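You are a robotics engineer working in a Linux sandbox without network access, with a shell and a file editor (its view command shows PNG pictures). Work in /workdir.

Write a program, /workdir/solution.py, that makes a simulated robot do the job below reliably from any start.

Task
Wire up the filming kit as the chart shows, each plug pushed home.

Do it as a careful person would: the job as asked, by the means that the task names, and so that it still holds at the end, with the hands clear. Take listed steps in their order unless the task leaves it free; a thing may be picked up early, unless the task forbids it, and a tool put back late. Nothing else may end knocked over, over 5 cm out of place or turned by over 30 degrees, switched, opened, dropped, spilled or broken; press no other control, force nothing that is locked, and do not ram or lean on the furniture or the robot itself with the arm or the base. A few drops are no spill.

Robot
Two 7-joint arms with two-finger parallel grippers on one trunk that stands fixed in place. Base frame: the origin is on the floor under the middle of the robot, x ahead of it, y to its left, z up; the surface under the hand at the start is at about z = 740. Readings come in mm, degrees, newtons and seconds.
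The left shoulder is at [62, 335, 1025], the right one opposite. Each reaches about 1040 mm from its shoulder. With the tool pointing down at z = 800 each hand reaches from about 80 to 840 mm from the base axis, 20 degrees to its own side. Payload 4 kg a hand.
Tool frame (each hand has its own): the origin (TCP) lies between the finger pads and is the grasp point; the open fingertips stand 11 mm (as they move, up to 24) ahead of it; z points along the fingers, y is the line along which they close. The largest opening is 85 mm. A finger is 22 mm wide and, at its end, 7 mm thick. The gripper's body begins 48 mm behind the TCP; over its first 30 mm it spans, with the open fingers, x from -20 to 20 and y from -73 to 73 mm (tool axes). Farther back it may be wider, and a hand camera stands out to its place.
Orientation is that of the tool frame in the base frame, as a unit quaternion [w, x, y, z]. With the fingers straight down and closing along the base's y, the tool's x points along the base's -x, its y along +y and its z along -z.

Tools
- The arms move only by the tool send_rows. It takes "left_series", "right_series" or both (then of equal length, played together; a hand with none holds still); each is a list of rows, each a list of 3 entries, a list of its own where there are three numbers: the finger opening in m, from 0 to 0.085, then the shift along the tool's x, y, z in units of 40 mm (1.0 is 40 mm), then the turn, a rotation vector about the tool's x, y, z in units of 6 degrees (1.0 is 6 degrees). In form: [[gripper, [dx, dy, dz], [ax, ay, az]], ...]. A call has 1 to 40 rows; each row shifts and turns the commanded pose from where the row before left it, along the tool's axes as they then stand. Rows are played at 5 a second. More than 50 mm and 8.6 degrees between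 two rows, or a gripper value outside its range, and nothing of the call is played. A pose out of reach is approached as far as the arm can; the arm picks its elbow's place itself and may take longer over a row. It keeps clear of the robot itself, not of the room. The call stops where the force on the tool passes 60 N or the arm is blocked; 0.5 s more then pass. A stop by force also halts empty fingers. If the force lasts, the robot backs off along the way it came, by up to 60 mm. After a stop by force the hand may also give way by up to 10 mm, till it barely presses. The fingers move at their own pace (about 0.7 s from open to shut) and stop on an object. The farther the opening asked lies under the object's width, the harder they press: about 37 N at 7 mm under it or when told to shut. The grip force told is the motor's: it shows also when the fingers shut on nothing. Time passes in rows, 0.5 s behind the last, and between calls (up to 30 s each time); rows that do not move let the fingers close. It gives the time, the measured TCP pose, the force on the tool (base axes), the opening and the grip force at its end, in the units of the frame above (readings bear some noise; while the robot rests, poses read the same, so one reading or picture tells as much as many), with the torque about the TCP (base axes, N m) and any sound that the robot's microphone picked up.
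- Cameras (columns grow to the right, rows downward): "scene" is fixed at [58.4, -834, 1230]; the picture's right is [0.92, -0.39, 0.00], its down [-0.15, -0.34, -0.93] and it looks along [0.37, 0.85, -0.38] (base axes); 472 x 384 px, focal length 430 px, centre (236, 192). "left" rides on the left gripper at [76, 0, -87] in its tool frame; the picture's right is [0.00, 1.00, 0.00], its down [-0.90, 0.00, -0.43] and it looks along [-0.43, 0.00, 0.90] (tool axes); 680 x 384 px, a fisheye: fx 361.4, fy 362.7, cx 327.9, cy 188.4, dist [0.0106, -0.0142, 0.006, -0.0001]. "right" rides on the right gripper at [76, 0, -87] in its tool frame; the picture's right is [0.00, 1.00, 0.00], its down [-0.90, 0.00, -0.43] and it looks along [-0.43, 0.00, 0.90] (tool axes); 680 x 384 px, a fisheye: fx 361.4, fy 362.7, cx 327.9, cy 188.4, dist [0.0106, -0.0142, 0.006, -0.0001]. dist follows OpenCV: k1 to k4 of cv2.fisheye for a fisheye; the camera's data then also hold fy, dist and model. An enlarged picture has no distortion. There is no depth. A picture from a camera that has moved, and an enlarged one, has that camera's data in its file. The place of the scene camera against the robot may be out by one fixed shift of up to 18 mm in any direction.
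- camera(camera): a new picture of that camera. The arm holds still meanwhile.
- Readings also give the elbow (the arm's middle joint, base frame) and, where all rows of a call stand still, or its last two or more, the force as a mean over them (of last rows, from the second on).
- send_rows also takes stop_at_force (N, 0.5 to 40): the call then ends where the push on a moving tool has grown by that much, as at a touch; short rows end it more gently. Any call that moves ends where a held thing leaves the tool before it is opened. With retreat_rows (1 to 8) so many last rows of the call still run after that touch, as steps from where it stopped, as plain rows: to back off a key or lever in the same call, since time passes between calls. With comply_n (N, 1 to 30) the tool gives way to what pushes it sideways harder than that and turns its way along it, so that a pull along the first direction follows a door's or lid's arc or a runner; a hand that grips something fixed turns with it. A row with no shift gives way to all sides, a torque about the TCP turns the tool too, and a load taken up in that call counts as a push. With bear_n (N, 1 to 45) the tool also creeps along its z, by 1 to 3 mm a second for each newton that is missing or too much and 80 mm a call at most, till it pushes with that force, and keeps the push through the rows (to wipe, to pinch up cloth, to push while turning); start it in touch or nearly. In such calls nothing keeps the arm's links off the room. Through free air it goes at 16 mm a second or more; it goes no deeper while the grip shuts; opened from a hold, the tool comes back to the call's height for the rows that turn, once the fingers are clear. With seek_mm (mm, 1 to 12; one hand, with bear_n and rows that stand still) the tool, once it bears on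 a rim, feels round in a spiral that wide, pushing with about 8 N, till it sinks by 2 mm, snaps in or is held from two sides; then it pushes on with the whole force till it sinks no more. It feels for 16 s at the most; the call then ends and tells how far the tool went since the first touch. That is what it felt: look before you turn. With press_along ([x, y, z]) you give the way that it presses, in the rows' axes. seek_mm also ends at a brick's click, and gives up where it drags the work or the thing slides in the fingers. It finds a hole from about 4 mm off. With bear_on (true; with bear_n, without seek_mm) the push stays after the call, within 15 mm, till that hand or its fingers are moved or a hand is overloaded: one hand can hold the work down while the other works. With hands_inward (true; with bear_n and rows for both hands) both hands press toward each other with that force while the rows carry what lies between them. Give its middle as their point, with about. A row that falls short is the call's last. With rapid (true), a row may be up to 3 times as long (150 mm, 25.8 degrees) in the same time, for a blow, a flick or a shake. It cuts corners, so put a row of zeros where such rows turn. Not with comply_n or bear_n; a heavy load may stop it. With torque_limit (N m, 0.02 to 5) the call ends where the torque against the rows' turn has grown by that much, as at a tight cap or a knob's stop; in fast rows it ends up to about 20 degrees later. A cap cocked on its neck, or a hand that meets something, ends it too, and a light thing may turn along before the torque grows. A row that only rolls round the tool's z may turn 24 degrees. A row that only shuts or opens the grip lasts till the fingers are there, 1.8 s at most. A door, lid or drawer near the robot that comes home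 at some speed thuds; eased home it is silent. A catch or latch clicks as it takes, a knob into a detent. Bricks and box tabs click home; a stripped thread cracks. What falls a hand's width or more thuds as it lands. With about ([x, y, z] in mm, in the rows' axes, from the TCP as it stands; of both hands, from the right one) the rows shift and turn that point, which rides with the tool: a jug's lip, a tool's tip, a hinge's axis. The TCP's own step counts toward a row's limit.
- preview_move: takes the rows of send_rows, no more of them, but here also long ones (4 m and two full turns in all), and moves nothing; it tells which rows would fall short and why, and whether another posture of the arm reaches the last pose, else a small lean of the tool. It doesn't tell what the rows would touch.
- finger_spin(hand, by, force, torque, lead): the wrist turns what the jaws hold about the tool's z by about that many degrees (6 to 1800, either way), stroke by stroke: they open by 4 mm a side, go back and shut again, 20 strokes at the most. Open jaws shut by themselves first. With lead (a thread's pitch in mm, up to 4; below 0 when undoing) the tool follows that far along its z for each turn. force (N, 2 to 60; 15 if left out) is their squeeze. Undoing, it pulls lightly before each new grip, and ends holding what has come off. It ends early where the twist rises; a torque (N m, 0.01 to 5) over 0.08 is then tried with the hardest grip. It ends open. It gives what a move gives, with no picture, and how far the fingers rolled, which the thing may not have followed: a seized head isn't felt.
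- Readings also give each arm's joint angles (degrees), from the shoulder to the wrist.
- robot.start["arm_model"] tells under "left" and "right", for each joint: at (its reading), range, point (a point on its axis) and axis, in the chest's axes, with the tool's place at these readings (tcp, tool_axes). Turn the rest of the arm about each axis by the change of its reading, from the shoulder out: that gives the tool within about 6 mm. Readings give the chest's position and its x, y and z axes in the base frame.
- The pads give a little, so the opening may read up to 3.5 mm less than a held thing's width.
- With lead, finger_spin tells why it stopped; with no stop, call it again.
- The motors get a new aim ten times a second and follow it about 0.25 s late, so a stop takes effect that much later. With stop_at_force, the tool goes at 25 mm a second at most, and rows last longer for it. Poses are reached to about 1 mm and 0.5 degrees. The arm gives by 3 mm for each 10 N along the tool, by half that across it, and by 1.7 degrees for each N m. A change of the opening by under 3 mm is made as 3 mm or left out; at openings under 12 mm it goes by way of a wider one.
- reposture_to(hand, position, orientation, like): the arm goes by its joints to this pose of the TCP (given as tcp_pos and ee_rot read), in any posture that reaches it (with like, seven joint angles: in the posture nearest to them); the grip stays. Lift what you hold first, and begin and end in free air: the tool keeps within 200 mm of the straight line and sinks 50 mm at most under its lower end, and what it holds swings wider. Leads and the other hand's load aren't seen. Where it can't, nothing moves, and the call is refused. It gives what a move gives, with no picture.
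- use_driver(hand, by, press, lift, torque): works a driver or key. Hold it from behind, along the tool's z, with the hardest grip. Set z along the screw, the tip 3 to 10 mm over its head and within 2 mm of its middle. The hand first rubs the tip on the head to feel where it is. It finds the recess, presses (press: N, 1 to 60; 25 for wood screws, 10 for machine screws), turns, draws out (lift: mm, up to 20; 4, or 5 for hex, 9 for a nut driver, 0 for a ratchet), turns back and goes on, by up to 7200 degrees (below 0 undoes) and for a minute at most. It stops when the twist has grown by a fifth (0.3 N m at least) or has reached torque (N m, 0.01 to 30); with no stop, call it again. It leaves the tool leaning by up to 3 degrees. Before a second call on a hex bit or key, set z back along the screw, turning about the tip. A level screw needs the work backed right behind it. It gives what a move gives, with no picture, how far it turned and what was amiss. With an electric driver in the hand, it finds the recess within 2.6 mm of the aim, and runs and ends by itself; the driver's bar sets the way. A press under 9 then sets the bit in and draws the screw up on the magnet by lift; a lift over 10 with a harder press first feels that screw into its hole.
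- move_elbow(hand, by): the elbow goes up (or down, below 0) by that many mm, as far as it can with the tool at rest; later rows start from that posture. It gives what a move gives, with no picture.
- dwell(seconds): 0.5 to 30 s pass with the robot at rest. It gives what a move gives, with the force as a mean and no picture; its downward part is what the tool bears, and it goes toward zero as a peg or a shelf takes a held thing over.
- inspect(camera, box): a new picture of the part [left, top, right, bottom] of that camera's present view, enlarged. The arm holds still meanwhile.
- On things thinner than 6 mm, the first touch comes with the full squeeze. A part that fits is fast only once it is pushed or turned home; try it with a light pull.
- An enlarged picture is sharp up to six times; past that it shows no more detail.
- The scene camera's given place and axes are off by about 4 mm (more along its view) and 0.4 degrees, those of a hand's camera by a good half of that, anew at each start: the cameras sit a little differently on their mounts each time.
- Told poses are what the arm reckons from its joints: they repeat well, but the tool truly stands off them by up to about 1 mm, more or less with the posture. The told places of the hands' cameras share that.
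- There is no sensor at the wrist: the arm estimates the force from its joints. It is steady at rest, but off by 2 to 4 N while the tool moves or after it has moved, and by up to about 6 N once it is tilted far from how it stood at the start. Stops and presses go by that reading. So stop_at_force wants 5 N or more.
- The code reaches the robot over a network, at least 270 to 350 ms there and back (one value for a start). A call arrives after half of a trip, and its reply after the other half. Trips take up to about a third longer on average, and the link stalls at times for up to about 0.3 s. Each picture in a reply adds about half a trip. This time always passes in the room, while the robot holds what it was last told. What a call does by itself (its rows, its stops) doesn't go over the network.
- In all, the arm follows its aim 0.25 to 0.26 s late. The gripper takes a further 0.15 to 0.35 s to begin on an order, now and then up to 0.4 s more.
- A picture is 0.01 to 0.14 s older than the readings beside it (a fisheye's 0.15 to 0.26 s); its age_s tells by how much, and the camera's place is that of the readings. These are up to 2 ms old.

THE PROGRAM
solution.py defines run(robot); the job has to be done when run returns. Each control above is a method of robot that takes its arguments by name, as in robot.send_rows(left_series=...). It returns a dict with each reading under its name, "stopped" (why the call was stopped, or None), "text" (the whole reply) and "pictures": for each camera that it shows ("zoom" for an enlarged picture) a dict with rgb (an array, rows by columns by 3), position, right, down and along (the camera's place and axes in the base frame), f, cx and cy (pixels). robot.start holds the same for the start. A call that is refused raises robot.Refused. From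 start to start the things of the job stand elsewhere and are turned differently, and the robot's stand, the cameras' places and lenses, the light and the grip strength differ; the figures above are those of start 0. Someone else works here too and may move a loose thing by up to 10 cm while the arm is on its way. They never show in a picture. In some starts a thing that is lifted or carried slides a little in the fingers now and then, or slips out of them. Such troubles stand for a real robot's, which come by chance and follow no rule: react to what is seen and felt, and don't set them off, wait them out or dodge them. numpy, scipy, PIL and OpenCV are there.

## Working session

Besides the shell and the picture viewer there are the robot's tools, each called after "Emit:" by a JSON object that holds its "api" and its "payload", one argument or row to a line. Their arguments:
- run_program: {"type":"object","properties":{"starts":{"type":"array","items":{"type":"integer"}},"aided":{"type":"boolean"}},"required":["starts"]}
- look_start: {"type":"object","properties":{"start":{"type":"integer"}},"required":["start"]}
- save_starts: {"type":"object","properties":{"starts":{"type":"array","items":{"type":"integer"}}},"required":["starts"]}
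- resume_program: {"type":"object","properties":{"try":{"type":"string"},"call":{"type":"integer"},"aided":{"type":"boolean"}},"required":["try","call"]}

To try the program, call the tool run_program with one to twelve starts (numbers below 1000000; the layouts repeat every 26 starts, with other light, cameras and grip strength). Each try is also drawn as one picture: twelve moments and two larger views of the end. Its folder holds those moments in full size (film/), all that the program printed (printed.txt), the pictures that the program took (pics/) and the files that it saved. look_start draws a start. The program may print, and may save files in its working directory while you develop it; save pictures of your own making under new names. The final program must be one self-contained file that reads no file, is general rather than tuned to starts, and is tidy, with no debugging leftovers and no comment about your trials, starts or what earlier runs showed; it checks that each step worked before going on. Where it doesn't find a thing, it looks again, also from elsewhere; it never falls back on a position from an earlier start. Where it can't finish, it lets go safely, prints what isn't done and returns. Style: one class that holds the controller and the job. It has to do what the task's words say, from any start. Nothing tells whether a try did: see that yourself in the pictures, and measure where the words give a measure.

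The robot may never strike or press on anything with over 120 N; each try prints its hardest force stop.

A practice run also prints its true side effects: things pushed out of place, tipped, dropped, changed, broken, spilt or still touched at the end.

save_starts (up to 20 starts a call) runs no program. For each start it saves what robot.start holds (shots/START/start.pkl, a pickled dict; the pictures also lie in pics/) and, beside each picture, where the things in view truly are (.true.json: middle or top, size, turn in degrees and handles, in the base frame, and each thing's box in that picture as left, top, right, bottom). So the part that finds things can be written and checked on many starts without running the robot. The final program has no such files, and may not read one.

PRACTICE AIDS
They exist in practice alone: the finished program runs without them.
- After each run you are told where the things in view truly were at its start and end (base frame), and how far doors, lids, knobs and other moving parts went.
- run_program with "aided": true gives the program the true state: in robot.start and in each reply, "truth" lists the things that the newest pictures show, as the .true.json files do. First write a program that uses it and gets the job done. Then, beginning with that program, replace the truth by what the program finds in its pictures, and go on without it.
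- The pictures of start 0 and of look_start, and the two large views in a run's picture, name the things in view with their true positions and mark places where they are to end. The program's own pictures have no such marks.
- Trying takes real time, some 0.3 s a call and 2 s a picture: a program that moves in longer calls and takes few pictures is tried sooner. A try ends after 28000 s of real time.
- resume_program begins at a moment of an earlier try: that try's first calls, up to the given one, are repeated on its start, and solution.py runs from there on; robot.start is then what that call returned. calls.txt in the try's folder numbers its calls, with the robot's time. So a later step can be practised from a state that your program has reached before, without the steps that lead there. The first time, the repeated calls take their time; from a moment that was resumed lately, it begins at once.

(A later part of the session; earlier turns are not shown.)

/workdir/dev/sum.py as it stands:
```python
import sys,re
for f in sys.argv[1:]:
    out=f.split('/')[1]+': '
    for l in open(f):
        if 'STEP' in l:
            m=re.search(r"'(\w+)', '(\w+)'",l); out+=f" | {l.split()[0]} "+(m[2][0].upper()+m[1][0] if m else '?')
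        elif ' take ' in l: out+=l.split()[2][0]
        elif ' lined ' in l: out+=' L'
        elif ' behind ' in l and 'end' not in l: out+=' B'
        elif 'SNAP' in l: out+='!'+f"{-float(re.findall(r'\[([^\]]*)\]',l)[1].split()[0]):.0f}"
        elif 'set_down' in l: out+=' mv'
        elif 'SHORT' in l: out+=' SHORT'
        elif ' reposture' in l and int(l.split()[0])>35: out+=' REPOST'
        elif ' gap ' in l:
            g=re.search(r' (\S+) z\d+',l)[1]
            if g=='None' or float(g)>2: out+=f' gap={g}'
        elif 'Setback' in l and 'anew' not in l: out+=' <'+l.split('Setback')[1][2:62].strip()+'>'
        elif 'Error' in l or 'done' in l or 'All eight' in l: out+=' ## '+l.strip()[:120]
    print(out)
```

```bash
cd /workdir && python3 dev/firsts.py right | head -c 300; cp v/a.png v/right.png; python3 dev/firsts.py left >/dev/null; cp v/a.png v/left.png; python3 dev/sum.py runs/029_*/log.txt
```

```text
{15: ('011_start15', 4, 550.7303736631309, 75.77351523534938), 3: ('029_start29', 4, 500.32872501843343, -124.28667003766643), 2: ('029_start28', 4, 596.7231196527126, -20.589655472557315), 25: ('010_start25', 4, 649.0705822862053, -120.97750489027084), 4: ('029_start30', 4, 502.4962694194865, -73.6029_start28:  | 41 Rtr mv | 121 Rtl <nothing stayed in the fingers.> | 175 Ytr <nothing stayed in the fingers.> | 228 Rtr L!16 | 344 Rtl L!14 | 437 Ytr L!13 | 541 Ytr L!11 | 628 Btl L!15 | 730 Btl L!13 | 814 Wtl L!10 | 894 Wd | 952 Wtl mv | 1012 Wtl L!9 gap=None <no white plug shows in MONITOR POWER.> | 1164 Wtl L!16 gap=2.12 ## 1327 All eight plugs are home.
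029_start29:  | 37 Btr mv | 140 Rtr L!21 | 256 Rd | 325 Rtl L!13 | 422 Ytl SHORT <nothing stayed in the fingers.> | 478 Yd SHORT <nothing stayed in the fingers.> | 518 Btr L!9 | 616 Ytr SHORT <nothing stayed in the fingers.> | 674 Ytl L!18 | 777 Yd SHORT SHORT <the cable caught on something.> SHORT | 843 Ytl mv | 902 Ytr mv SHORT <the carry ended early (stopped in row 6 (right hand): the fo> SHORT | 971 Btr mv | 1042 Ytr mv SHORT <the carry ended early (stopped in row 6 (right hand): the fo> | 1111 Btr mv | 1183 Ytr mv SHORT <the carry ended early (stopped in row 6 (right hand): the fo> | 1257 Ytr mv | 1332 Ytr mv SHORT REPOST | 1412 Bd | 1472 Wtl L!13 | 1560 Ytl mv | 1621 Ytr SHORT <the carry ended early (stopped in row 9 (right hand): the fo> | 1691 Wd | 1751 Btr mv | 1810 Btl mv | 1902 Ytl mv SHORT <the carry ended early (stopped in row 8 (left hand): the for> SHORT | 1968 Wd SHORT | 2034 Wd | 2106 Ytr mv SHORT <the carry ended early (stopped in row 8 (right hand): the fo> SHORT | 2194 Btr L!11 | 2289 Ytr <nothing stayed in the fingers.> | 2340 Ytr mv | 2404 Ytr <the fingers missed the plug.> | 2466 Ytr mv SHORT <the carry ended early (stopped in row 12 (right hand): the f> | 2537 Wtr L!9 | 2621 Yd | 2675 Ytr mv SHORT <the carry ended early (stopped in row 12 (right hand): the f> SHORT | 2744 Yd | 2800 Ytl mv SHORT <the carry ended early (stopped in row 15 (left hand): the fo> SHORT | 2868 Ytl mv SHORT <the carry ended early (stopped in row 5 (left hand): the for> SHORT ## 2925 Not done: no plug is home in RECEIVER OUT.
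029_start30:  | 37 Btl mv | 99 Rtl L!14 | 211 Rd | 262 Rd <the cable is not where it was seen.> | 278 Ytr L B gap=None <no yellow plug shows in RECEIVER OUT.> | 406 Ytr L!10 | 482 Rd <the cable is not where it was seen.> | 497 Ytr L!17 | 584 Rd <the cable is not where it was seen.> | 600 Btl L B!15 | 724 Rd <the cable is not where it was seen.> | 749 Btl L L L L L L <the plug did not find the opening of MONITOR VIDEO.> | 938 Wd | 994 Btr L B gap=None <no blue plug shows in MONITOR VIDEO.> | 1110 Btr L!21 | 1192 Rd <the cable is not where it was seen.> | 1209 Wtl L!10 | 1296 Rd <the cable is not where it was seen.> | 1310 Wd | 1368 Wd | 1426 Wtr L!11 | 1508 Rd <the cable is not where it was seen.> | 1523 Rd <the cable is not where it was seen.> | 1537 Rd <the cable is not where it was seen.> | 1561 Rd <the cable is not where it was seen.> | 1576 Rd <the cable is not where it was seen.> | 1591 Rd <the cable is not where it was seen.> | 1615 Rd <the cable is not where it was seen.> | 1638 Rd <the cable is not where it was seen.> | 1653 Rd <the cable is not where it was seen.> | 1678 Rd <the cable is not where it was seen.> | 1692 Rd <the cable is not where it was seen.> | 1716 Rd <the cable is not where it was seen.> | 1731 Rd <the cable is not where it was seen.> | 1746 Rd <the cable is not where it was seen.> | 1761 Rd <the cable is not where it was seen.> | 1775 Rd <the cable is not where it was seen.> | 1799 Rd <the cable is not where it was seen.> | 1815 Rd SHORT SHORT <the cable caught on something.> SHORT | 1868 Rd <the cable is not where it was seen.> ## 1883 Not done: no plug is home in BATTERY LIGHT.
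029_start31:  | 39 Rtl L B gap=5.83 B gap=9.79 <the red plug does not go home in LIGHT POWER.> REPOST | 250 Rtl L!15 | 331 Rtl L!20 | 421 Ytr L!15 | 510 Yd | 560 Yd SHORT SHORT <the cable caught on something.> | 637 Ytr L!14 | 720 Btl L!12 | 806 Btl L!10 | 890 Wtl L!13 | 970 Wtl L!9 ## 1125 All eight plugs are home.
029_start32:  | 38 Rtr L!11 | 143 Rtr mv | 235 Rtl L!10 | 344 Ytr L!12 | 442 Ytr L!13 | 527 Btl L!14 | 612 Btl L!18 | 710 Wtl L!15 | 789 Wd <the white cable can't be taken either.> | 794 Wd <the white cable can't be taken either.> | 801 Wd <the white cable can't be taken either.> | 807 Wd <the white cable can't be taken either.> | 814 Wtl <the plug can't be taken as it lies.> | 835 Wd <the white cable can't be taken either.> | 841 Wd <the white cable can't be taken either.> | 848 Wd <the white cable can't be taken either.> | 854 Wd <the white cable can't be taken either.> | 861 Wd <the white cable can't be taken either.> | 867 Wd <the white cable can't be taken either.> | 873 Wd <the white cable can't be taken either.> | 880 Wd <the white cable can't be taken either.> | 886 Wtr <the plug can't be taken as it lies.> | 908 Wd <the white cable can't be taken either.> | 913 Wd <the white cable can't be taken either.> | 920 Wtl <the plug can't be taken as it lies.> | 942 Wd <the white cable can't be taken either.> | 948 Wtr <the plug can't be taken as it lies.> | 969 Wd <the white cable can't be taken either.> | 975 Wd <the white cable can't be taken either.> | 982 Wd <the white cable can't be taken either.> | 989 Wtl <the plug can't be taken as it lies.> | 1009 Wd <the white cable can't be taken either.> | 1015 Wd <the white cable can't be taken either.> | 1022 Wd <the white cable can't be taken either.> | 1029 Wd <the white cable can't be taken either.> | 1035 Wd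 <the white cable can't be taken either.> | 1041 Wd <the white cable can't be taken either.> | 1047 Wtr <the plug can't be taken as it lies.> | 1069 Wtl <the plug can't be taken as it lies.> | 1090 Wd <the white cable can't be taken either.> ## 1098 Not done: no plug is home in BATTERY SCREEN.
029_start33:  | 39 Btl mv | 95 Rtr L!15 | 190 Rd | 262 Rtl L!11 | 366 Ytr <nothing stayed in the fingers.> | 408 Ytr L!17 | 495 Yd | 559 Ytr mv | 616 Ytr mv | 688 Ytr L!9 | 782 Btl L!19 | 871 Btl L!10 | 959 Wtl L!10 REPOST | 1055 Wtl mv | 1106 Wtl L!14 ## 1264 All eight plugs are home.
029_start34:  | 33 Bd | 83 Rtl L!11 | 187 Btl mv | 241 Rtl L!7 | 327 Ytr mv | 384 Ytr L!10 | 468 Ytr L L L B gap=None <no yellow plug shows in RECEIVER OUT.> | 617 Ytr L!12 | 698 Btr L!12 | 805 Bd | 859 Btr mv | 932 Btr L!20 | 1023 Wtr L!9 | 1105 Wtl L!10 ## 1246 All eight plugs are home.
029_start35:  | 36 Rtl L!8 | 147 Rtl mv | 216 Btl mv | 272 Rtl L!11 | 362 Ytr mv | 423 Ytr L!10 | 516 Ytr mv | 575 Ytr L!12 | 667 Btl L!14 | 752 Btl L!20 | 850 Wtl L!10 | 937 Wtl L L!18 gap=2.06 ## 1109 All eight plugs are home.
029_start36:  | 40 Btl mv | 110 Rtr L!10 | 228 Rd | 302 Rtl mv | 386 Rtl L!9 | 499 Yd | 552 Ytr L!18 | 647 Ytr L!21 | 739 Btl L!15 | 825 Btl L!16 | 923 Wtl L!13 | 1007 Wtl SHORT <nothing stayed in the fingers.> | 1052 Wtl L!13 ## 1222 All eight plugs are home.
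029_start37:  | 41 Btl mv | 104 Rtl L!13 | 221 Rd | 282 Rd | 344 Rtl L!13 | 424 Ytr L!16 | 516 Yd | 570 Yd | 621 Ytr L!10 | 704 Btl L!13 | 788 Btl L L L L B!20 | 974 Wtl L!12 | 1055 Wtl L!15 ## 1202 All eight plugs are home.
029_start38:  | 41 Btl mv | 101 Rtr mv | 159 Rtl L!9 | 270 Rtl L!14 | 366 Ytr mv | 423 Ytr L!18 | 521 Ytr SHORT <nothing stayed in the fingers.> | 569 Yd | 626 Ytr L!13 | 727 Btl L!15 | 821 Btl L!10 | 907 Wtr L!16 | 1001 Wtr <the fingers met something.> | 1032 Wtl mv | 1101 Wtl L!14 ## 1279 All eight plugs are home.
029_start39:  | 40 Btl mv | 102 Rtr L!18 | 214 Rd | 285 Rtl mv | 369 Rtl L!18 | 480 Ytl mv | 552 Ytl SHORT <nothing stayed in the fingers.> | 616 Bd | 675 Btl L!16 | 762 Ytl mv REPOST | 848 Ytl L B!19 | 978 Yd <nothing stayed in the fingers.> | 1026 Yd SHORT SHORT <the cable caught on something.> SHORT SHORT SHORT | 1088 Btl L!9 | 1172 Yd SHORT SHORT <the cable caught on something.> SHORT SHORT REPOST | 1240 Yd SHORT SHORT <the cable caught on something.> | 1296 Ytr SHORT <the carry ended early (stopped in row 6 (right hand): the fo> SHORT | 1367 Ytr mv | 1441 Ytr SHORT <the carry ended early (stopped in row 13 (right hand): the f> SHORT | 1520 Yd | 1575 Ytr SHORT <the carry ended early (stopped in row 9 (right hand): the fo> SHORT | 1644 Ytr mv SHORT <the carry ended early (stopped in row 4 (right hand): the fo> SHORT | 1712 Wtl L!13 | 1796 Ytl SHORT <nothing stayed in the fingers.> | 1843 Ytl mv SHORT <the carry ended early (stopped in row 7 (left hand): the for> SHORT | 1899 Ytr SHORT <the carry ended early (stopped in row 7 (right hand): the fo> SHORT | 1959 Wtl L!13 | 2044 Ytr SHORT <the carry ended early (stopped in row 6 (right hand): the fo> | 2093 Yd <the yellow cable can't be taken either.> | 2100 Yd <the yellow cable can't be taken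 either.> | 2108 Yd <the yellow cable can't be taken either.> | 2114 Yd <the yellow cable can't be taken either.> | 2121 Yd <the yellow cable can't be taken either.> | 2128 Yd <the yellow cable can't be taken either.> | 2135 Yd <the yellow cable can't be taken either.> | 2142 Yd <the yellow cable can't be taken either.> | 2149 Yd <the yellow cable can't be taken either.> | 2156 Yd <the yellow cable can't be taken either.> | 2164 Yd <the yellow cable can't be taken either.> | 2170 Yd <the yellow cable can't be taken either.> ## 2178 Not done: no plug is home in RECEIVER OUT.
```

View /workdir/v/right.png

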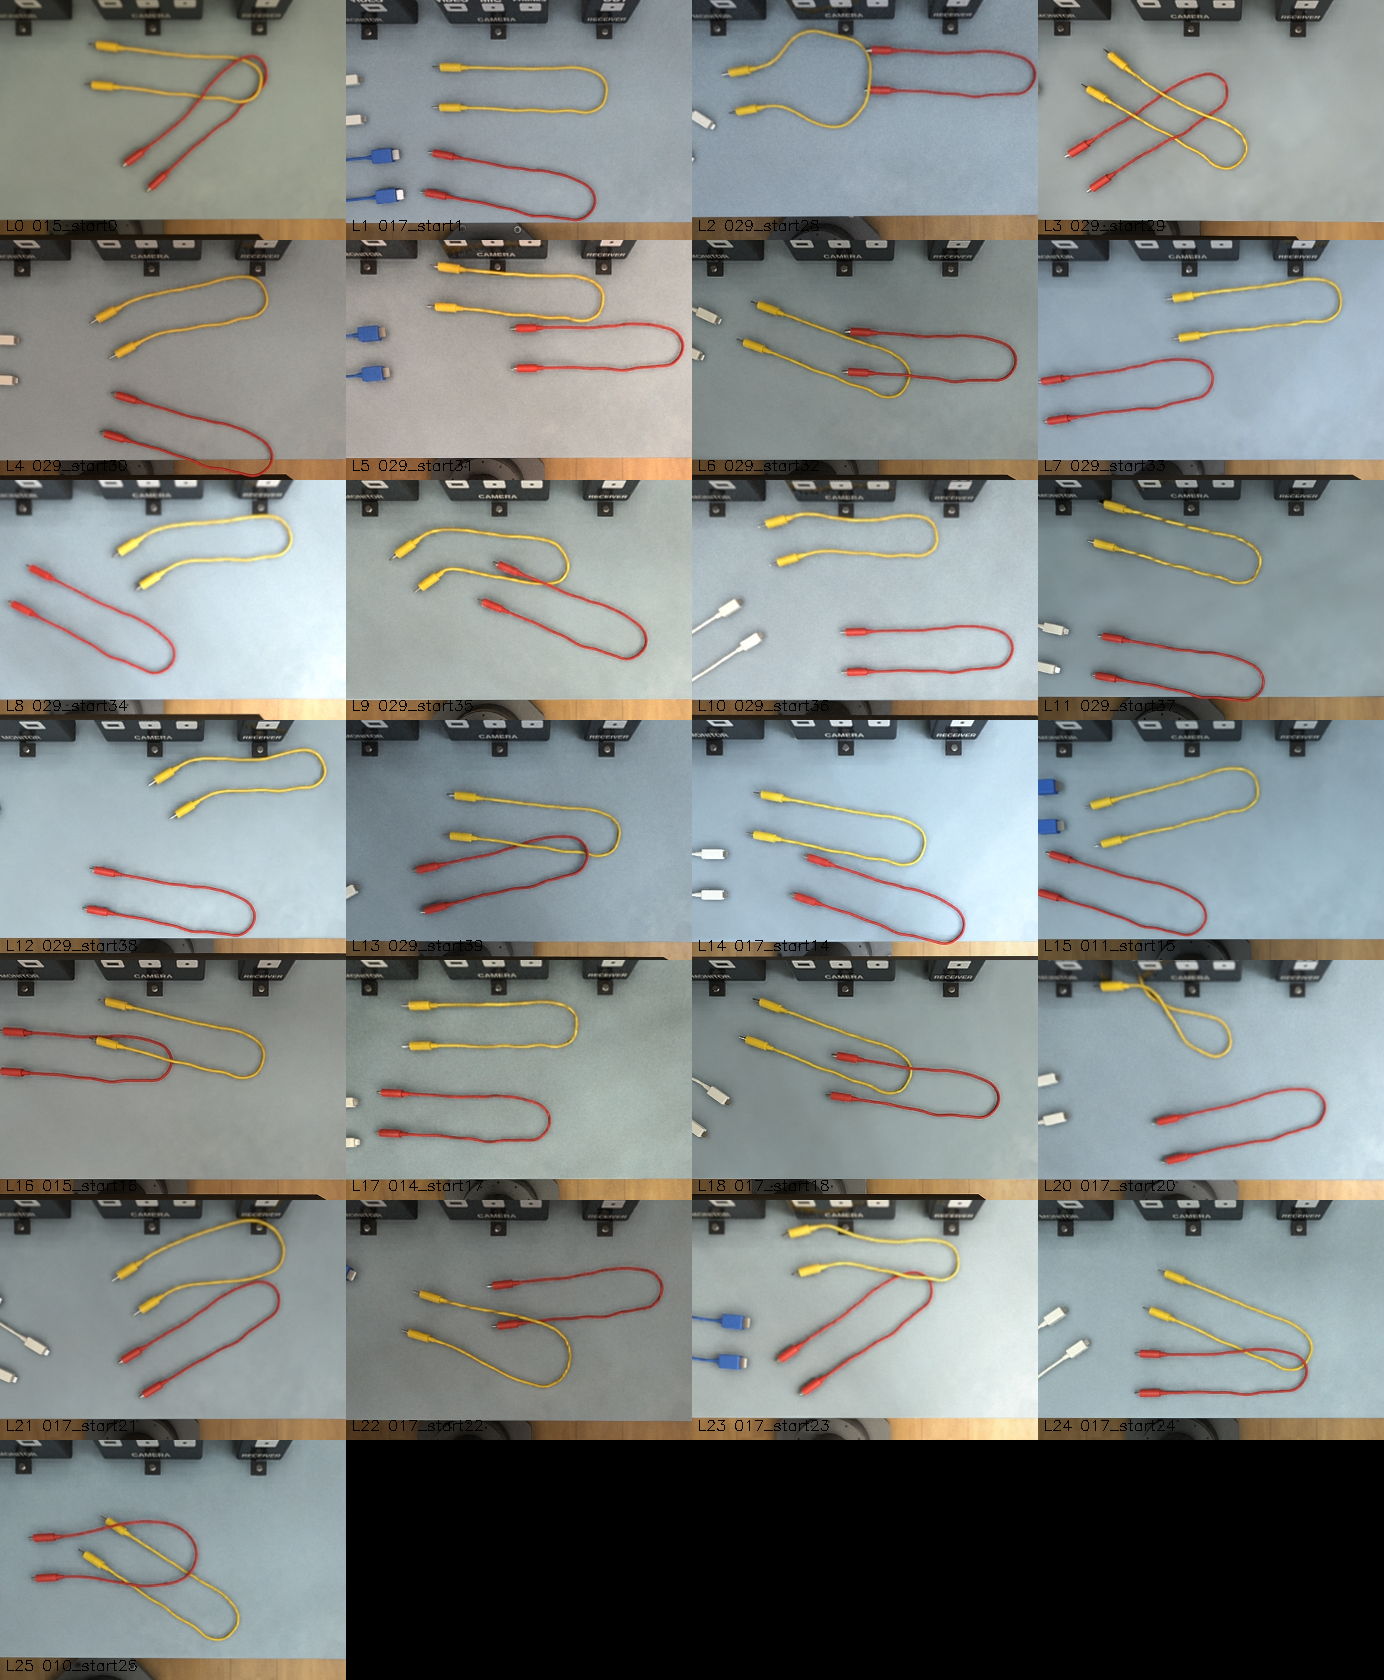

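View /workdir/v/left.png

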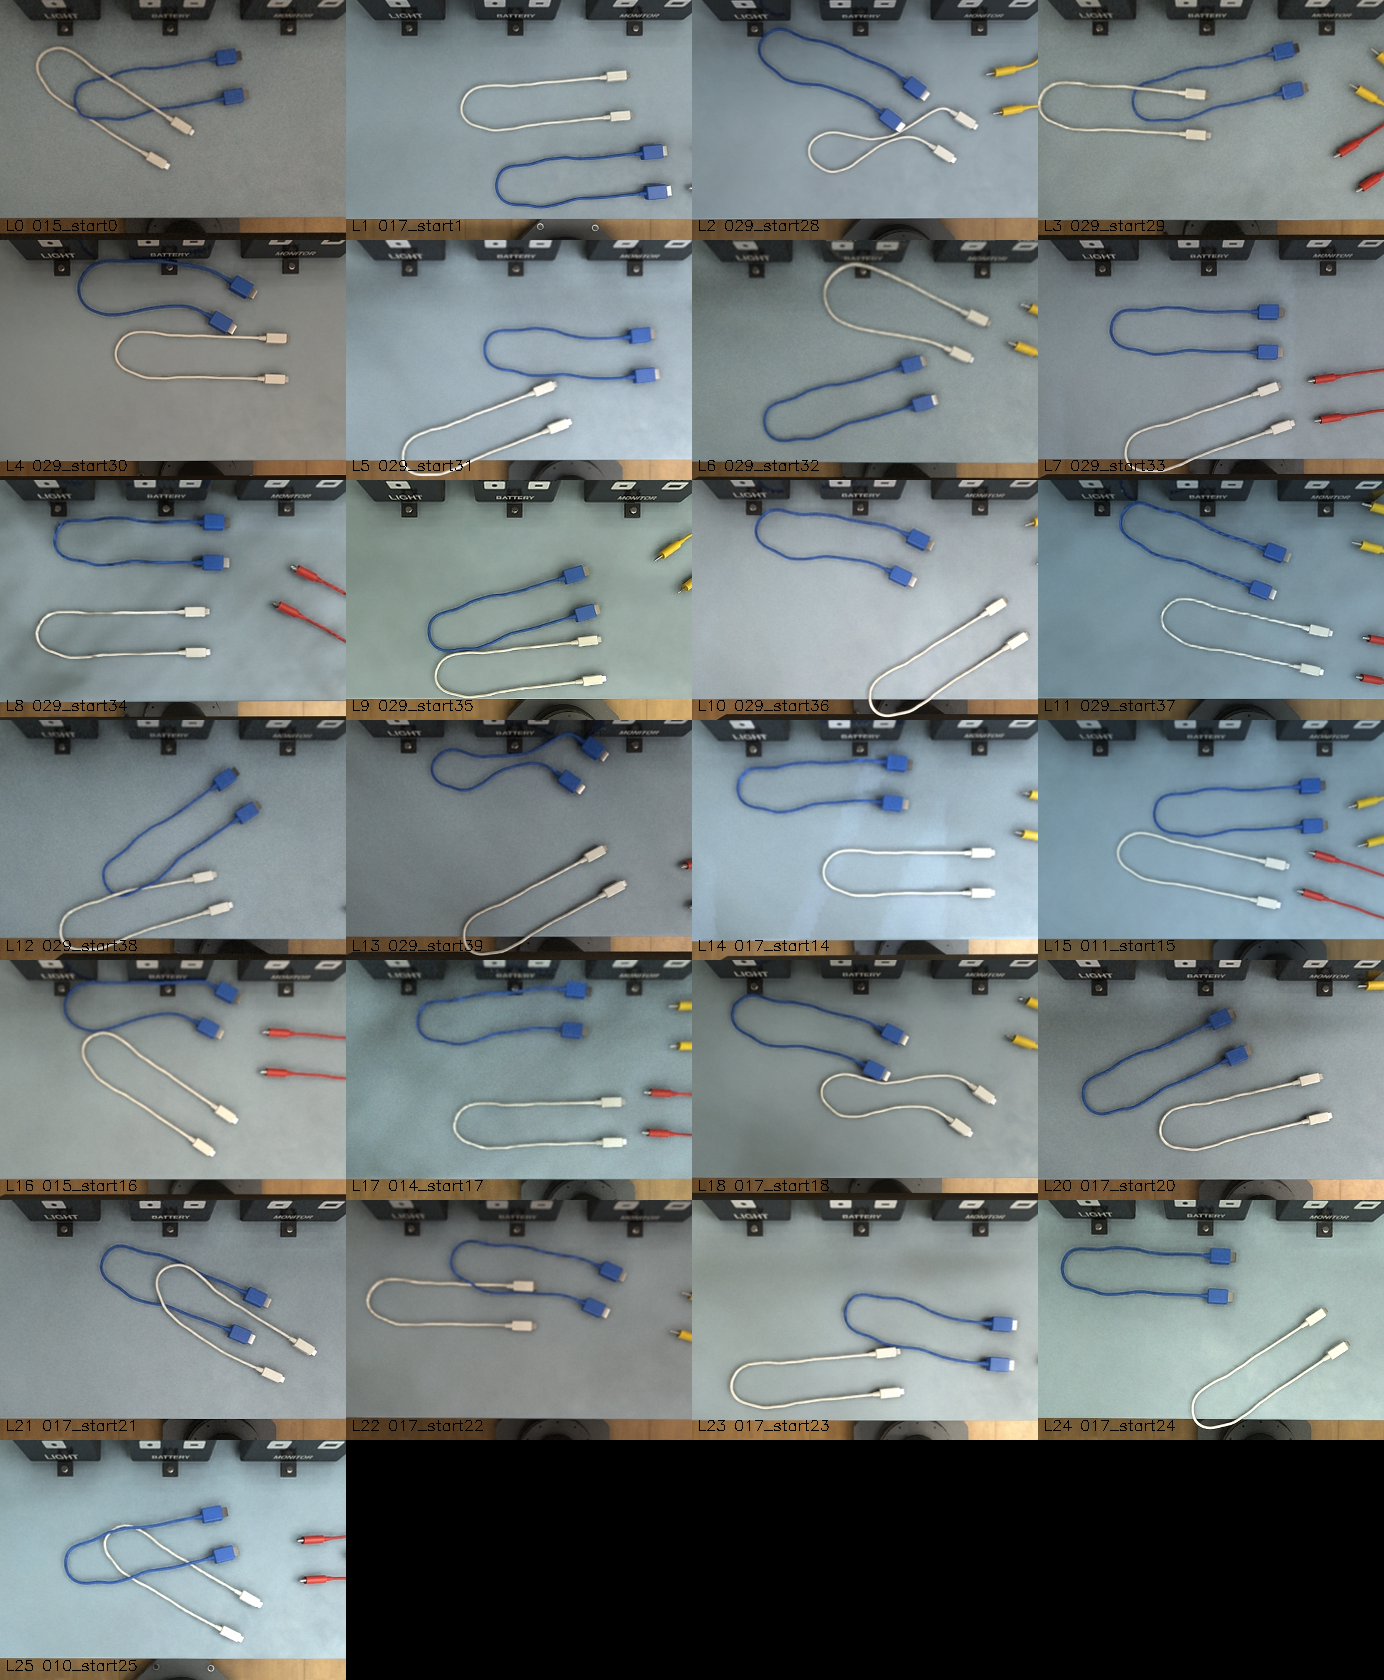

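```bash
cd /workdir && python3 dev/plans.py 029_start30:90:270 029_start33:90:270 029_start36:100:310 029_start37:100:350 029_start29:130:330
```

```text
16
```

View /workdir/v/a.png

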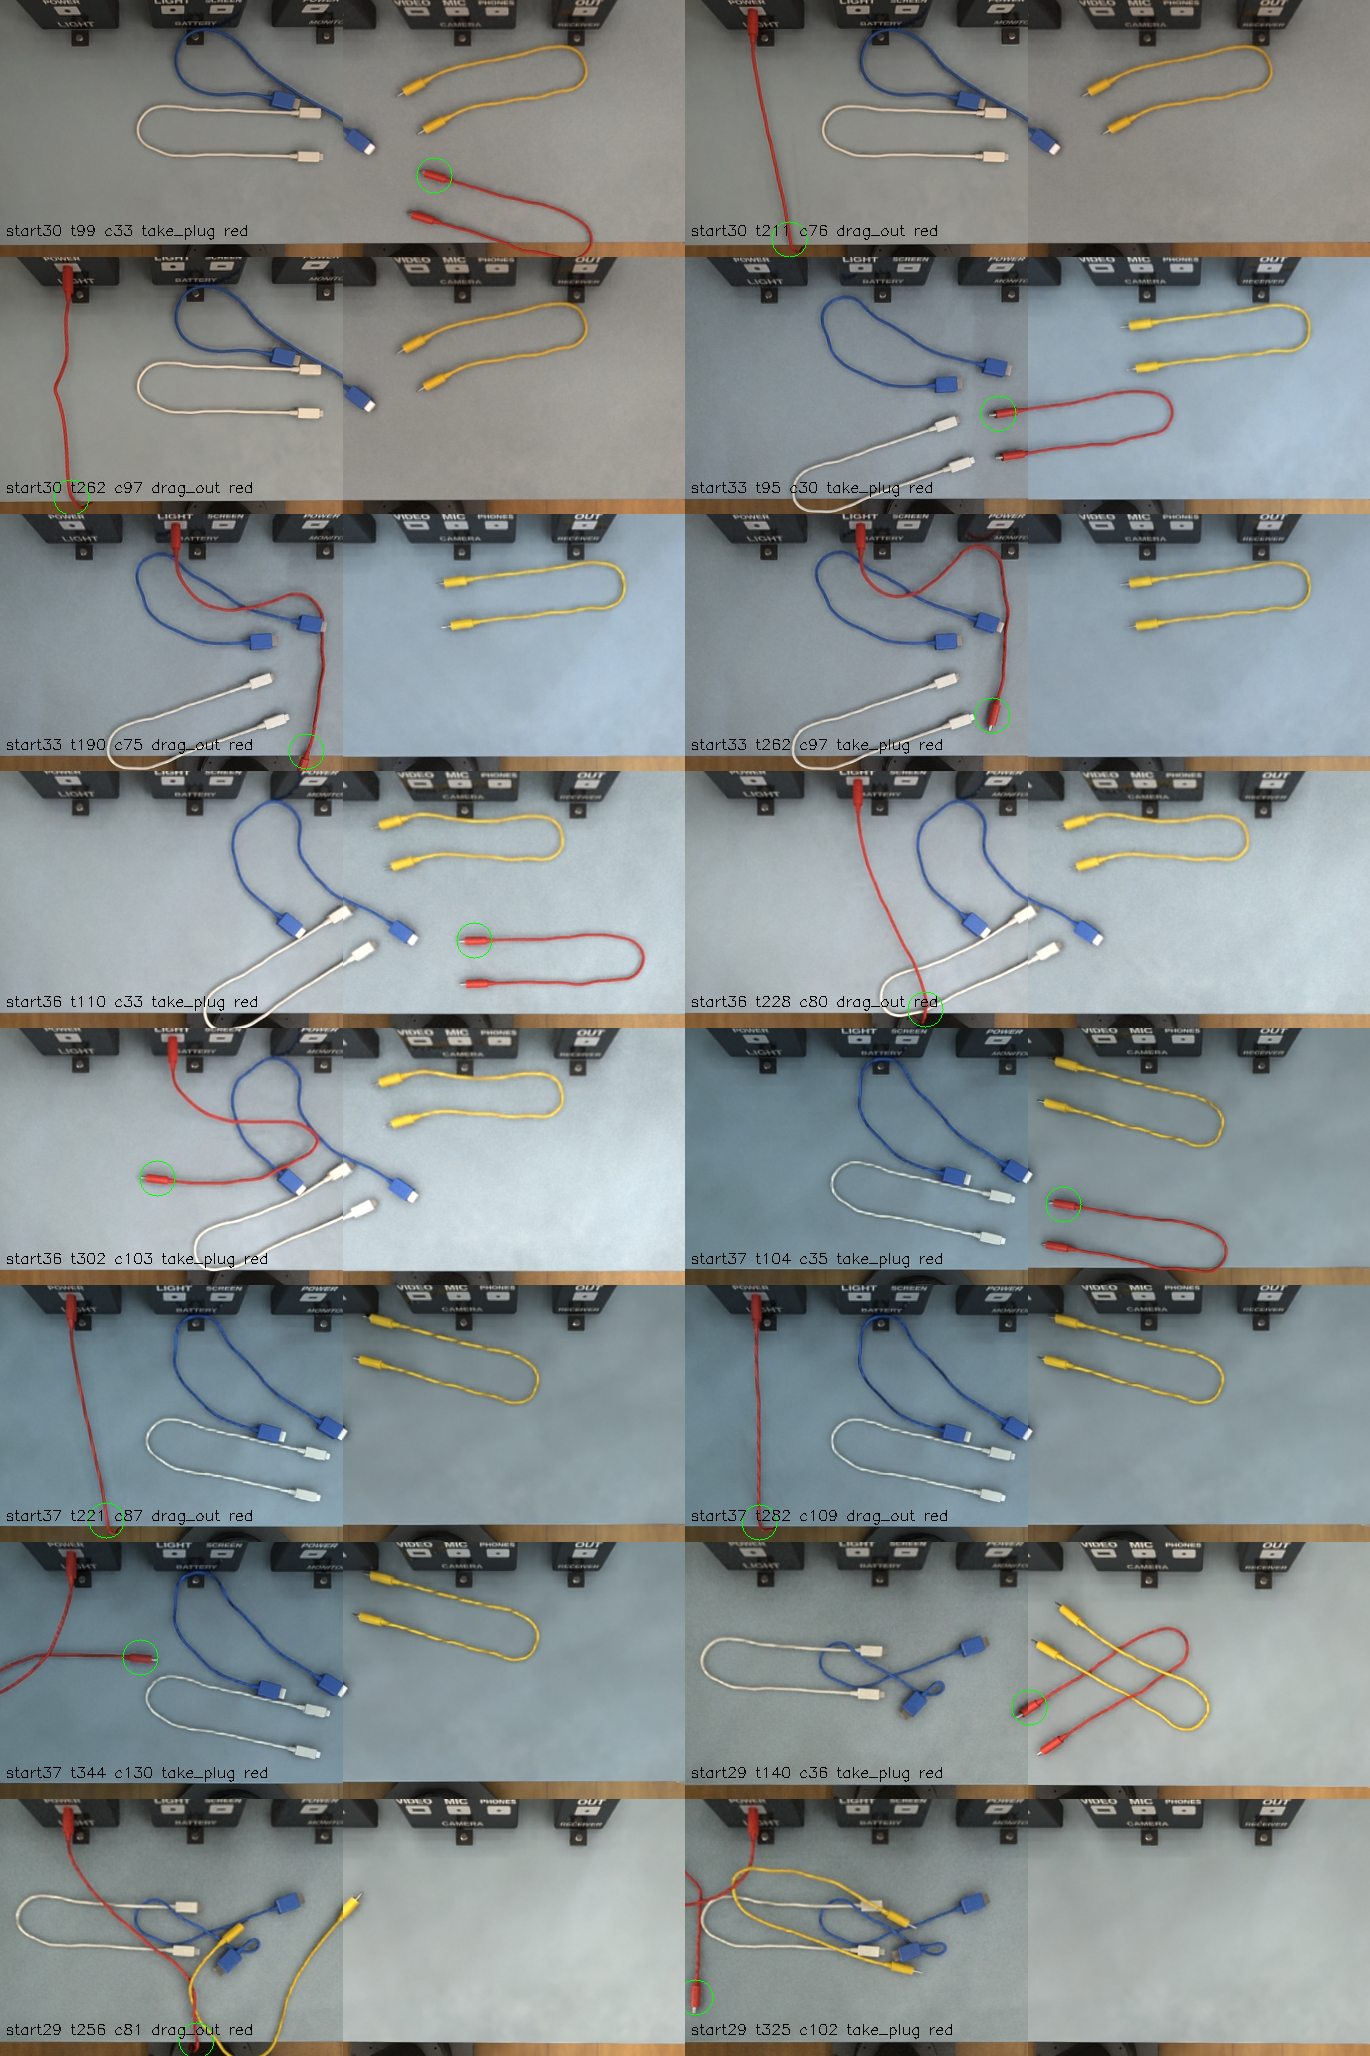

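```bash
cd /workdir && python3 dev/plans.py 029_start31:420:565 029_start33:400:620 029_start36:490:560 029_start37:420:625 029_start32:700:790 029_start28:810:900
```

```text
18
```

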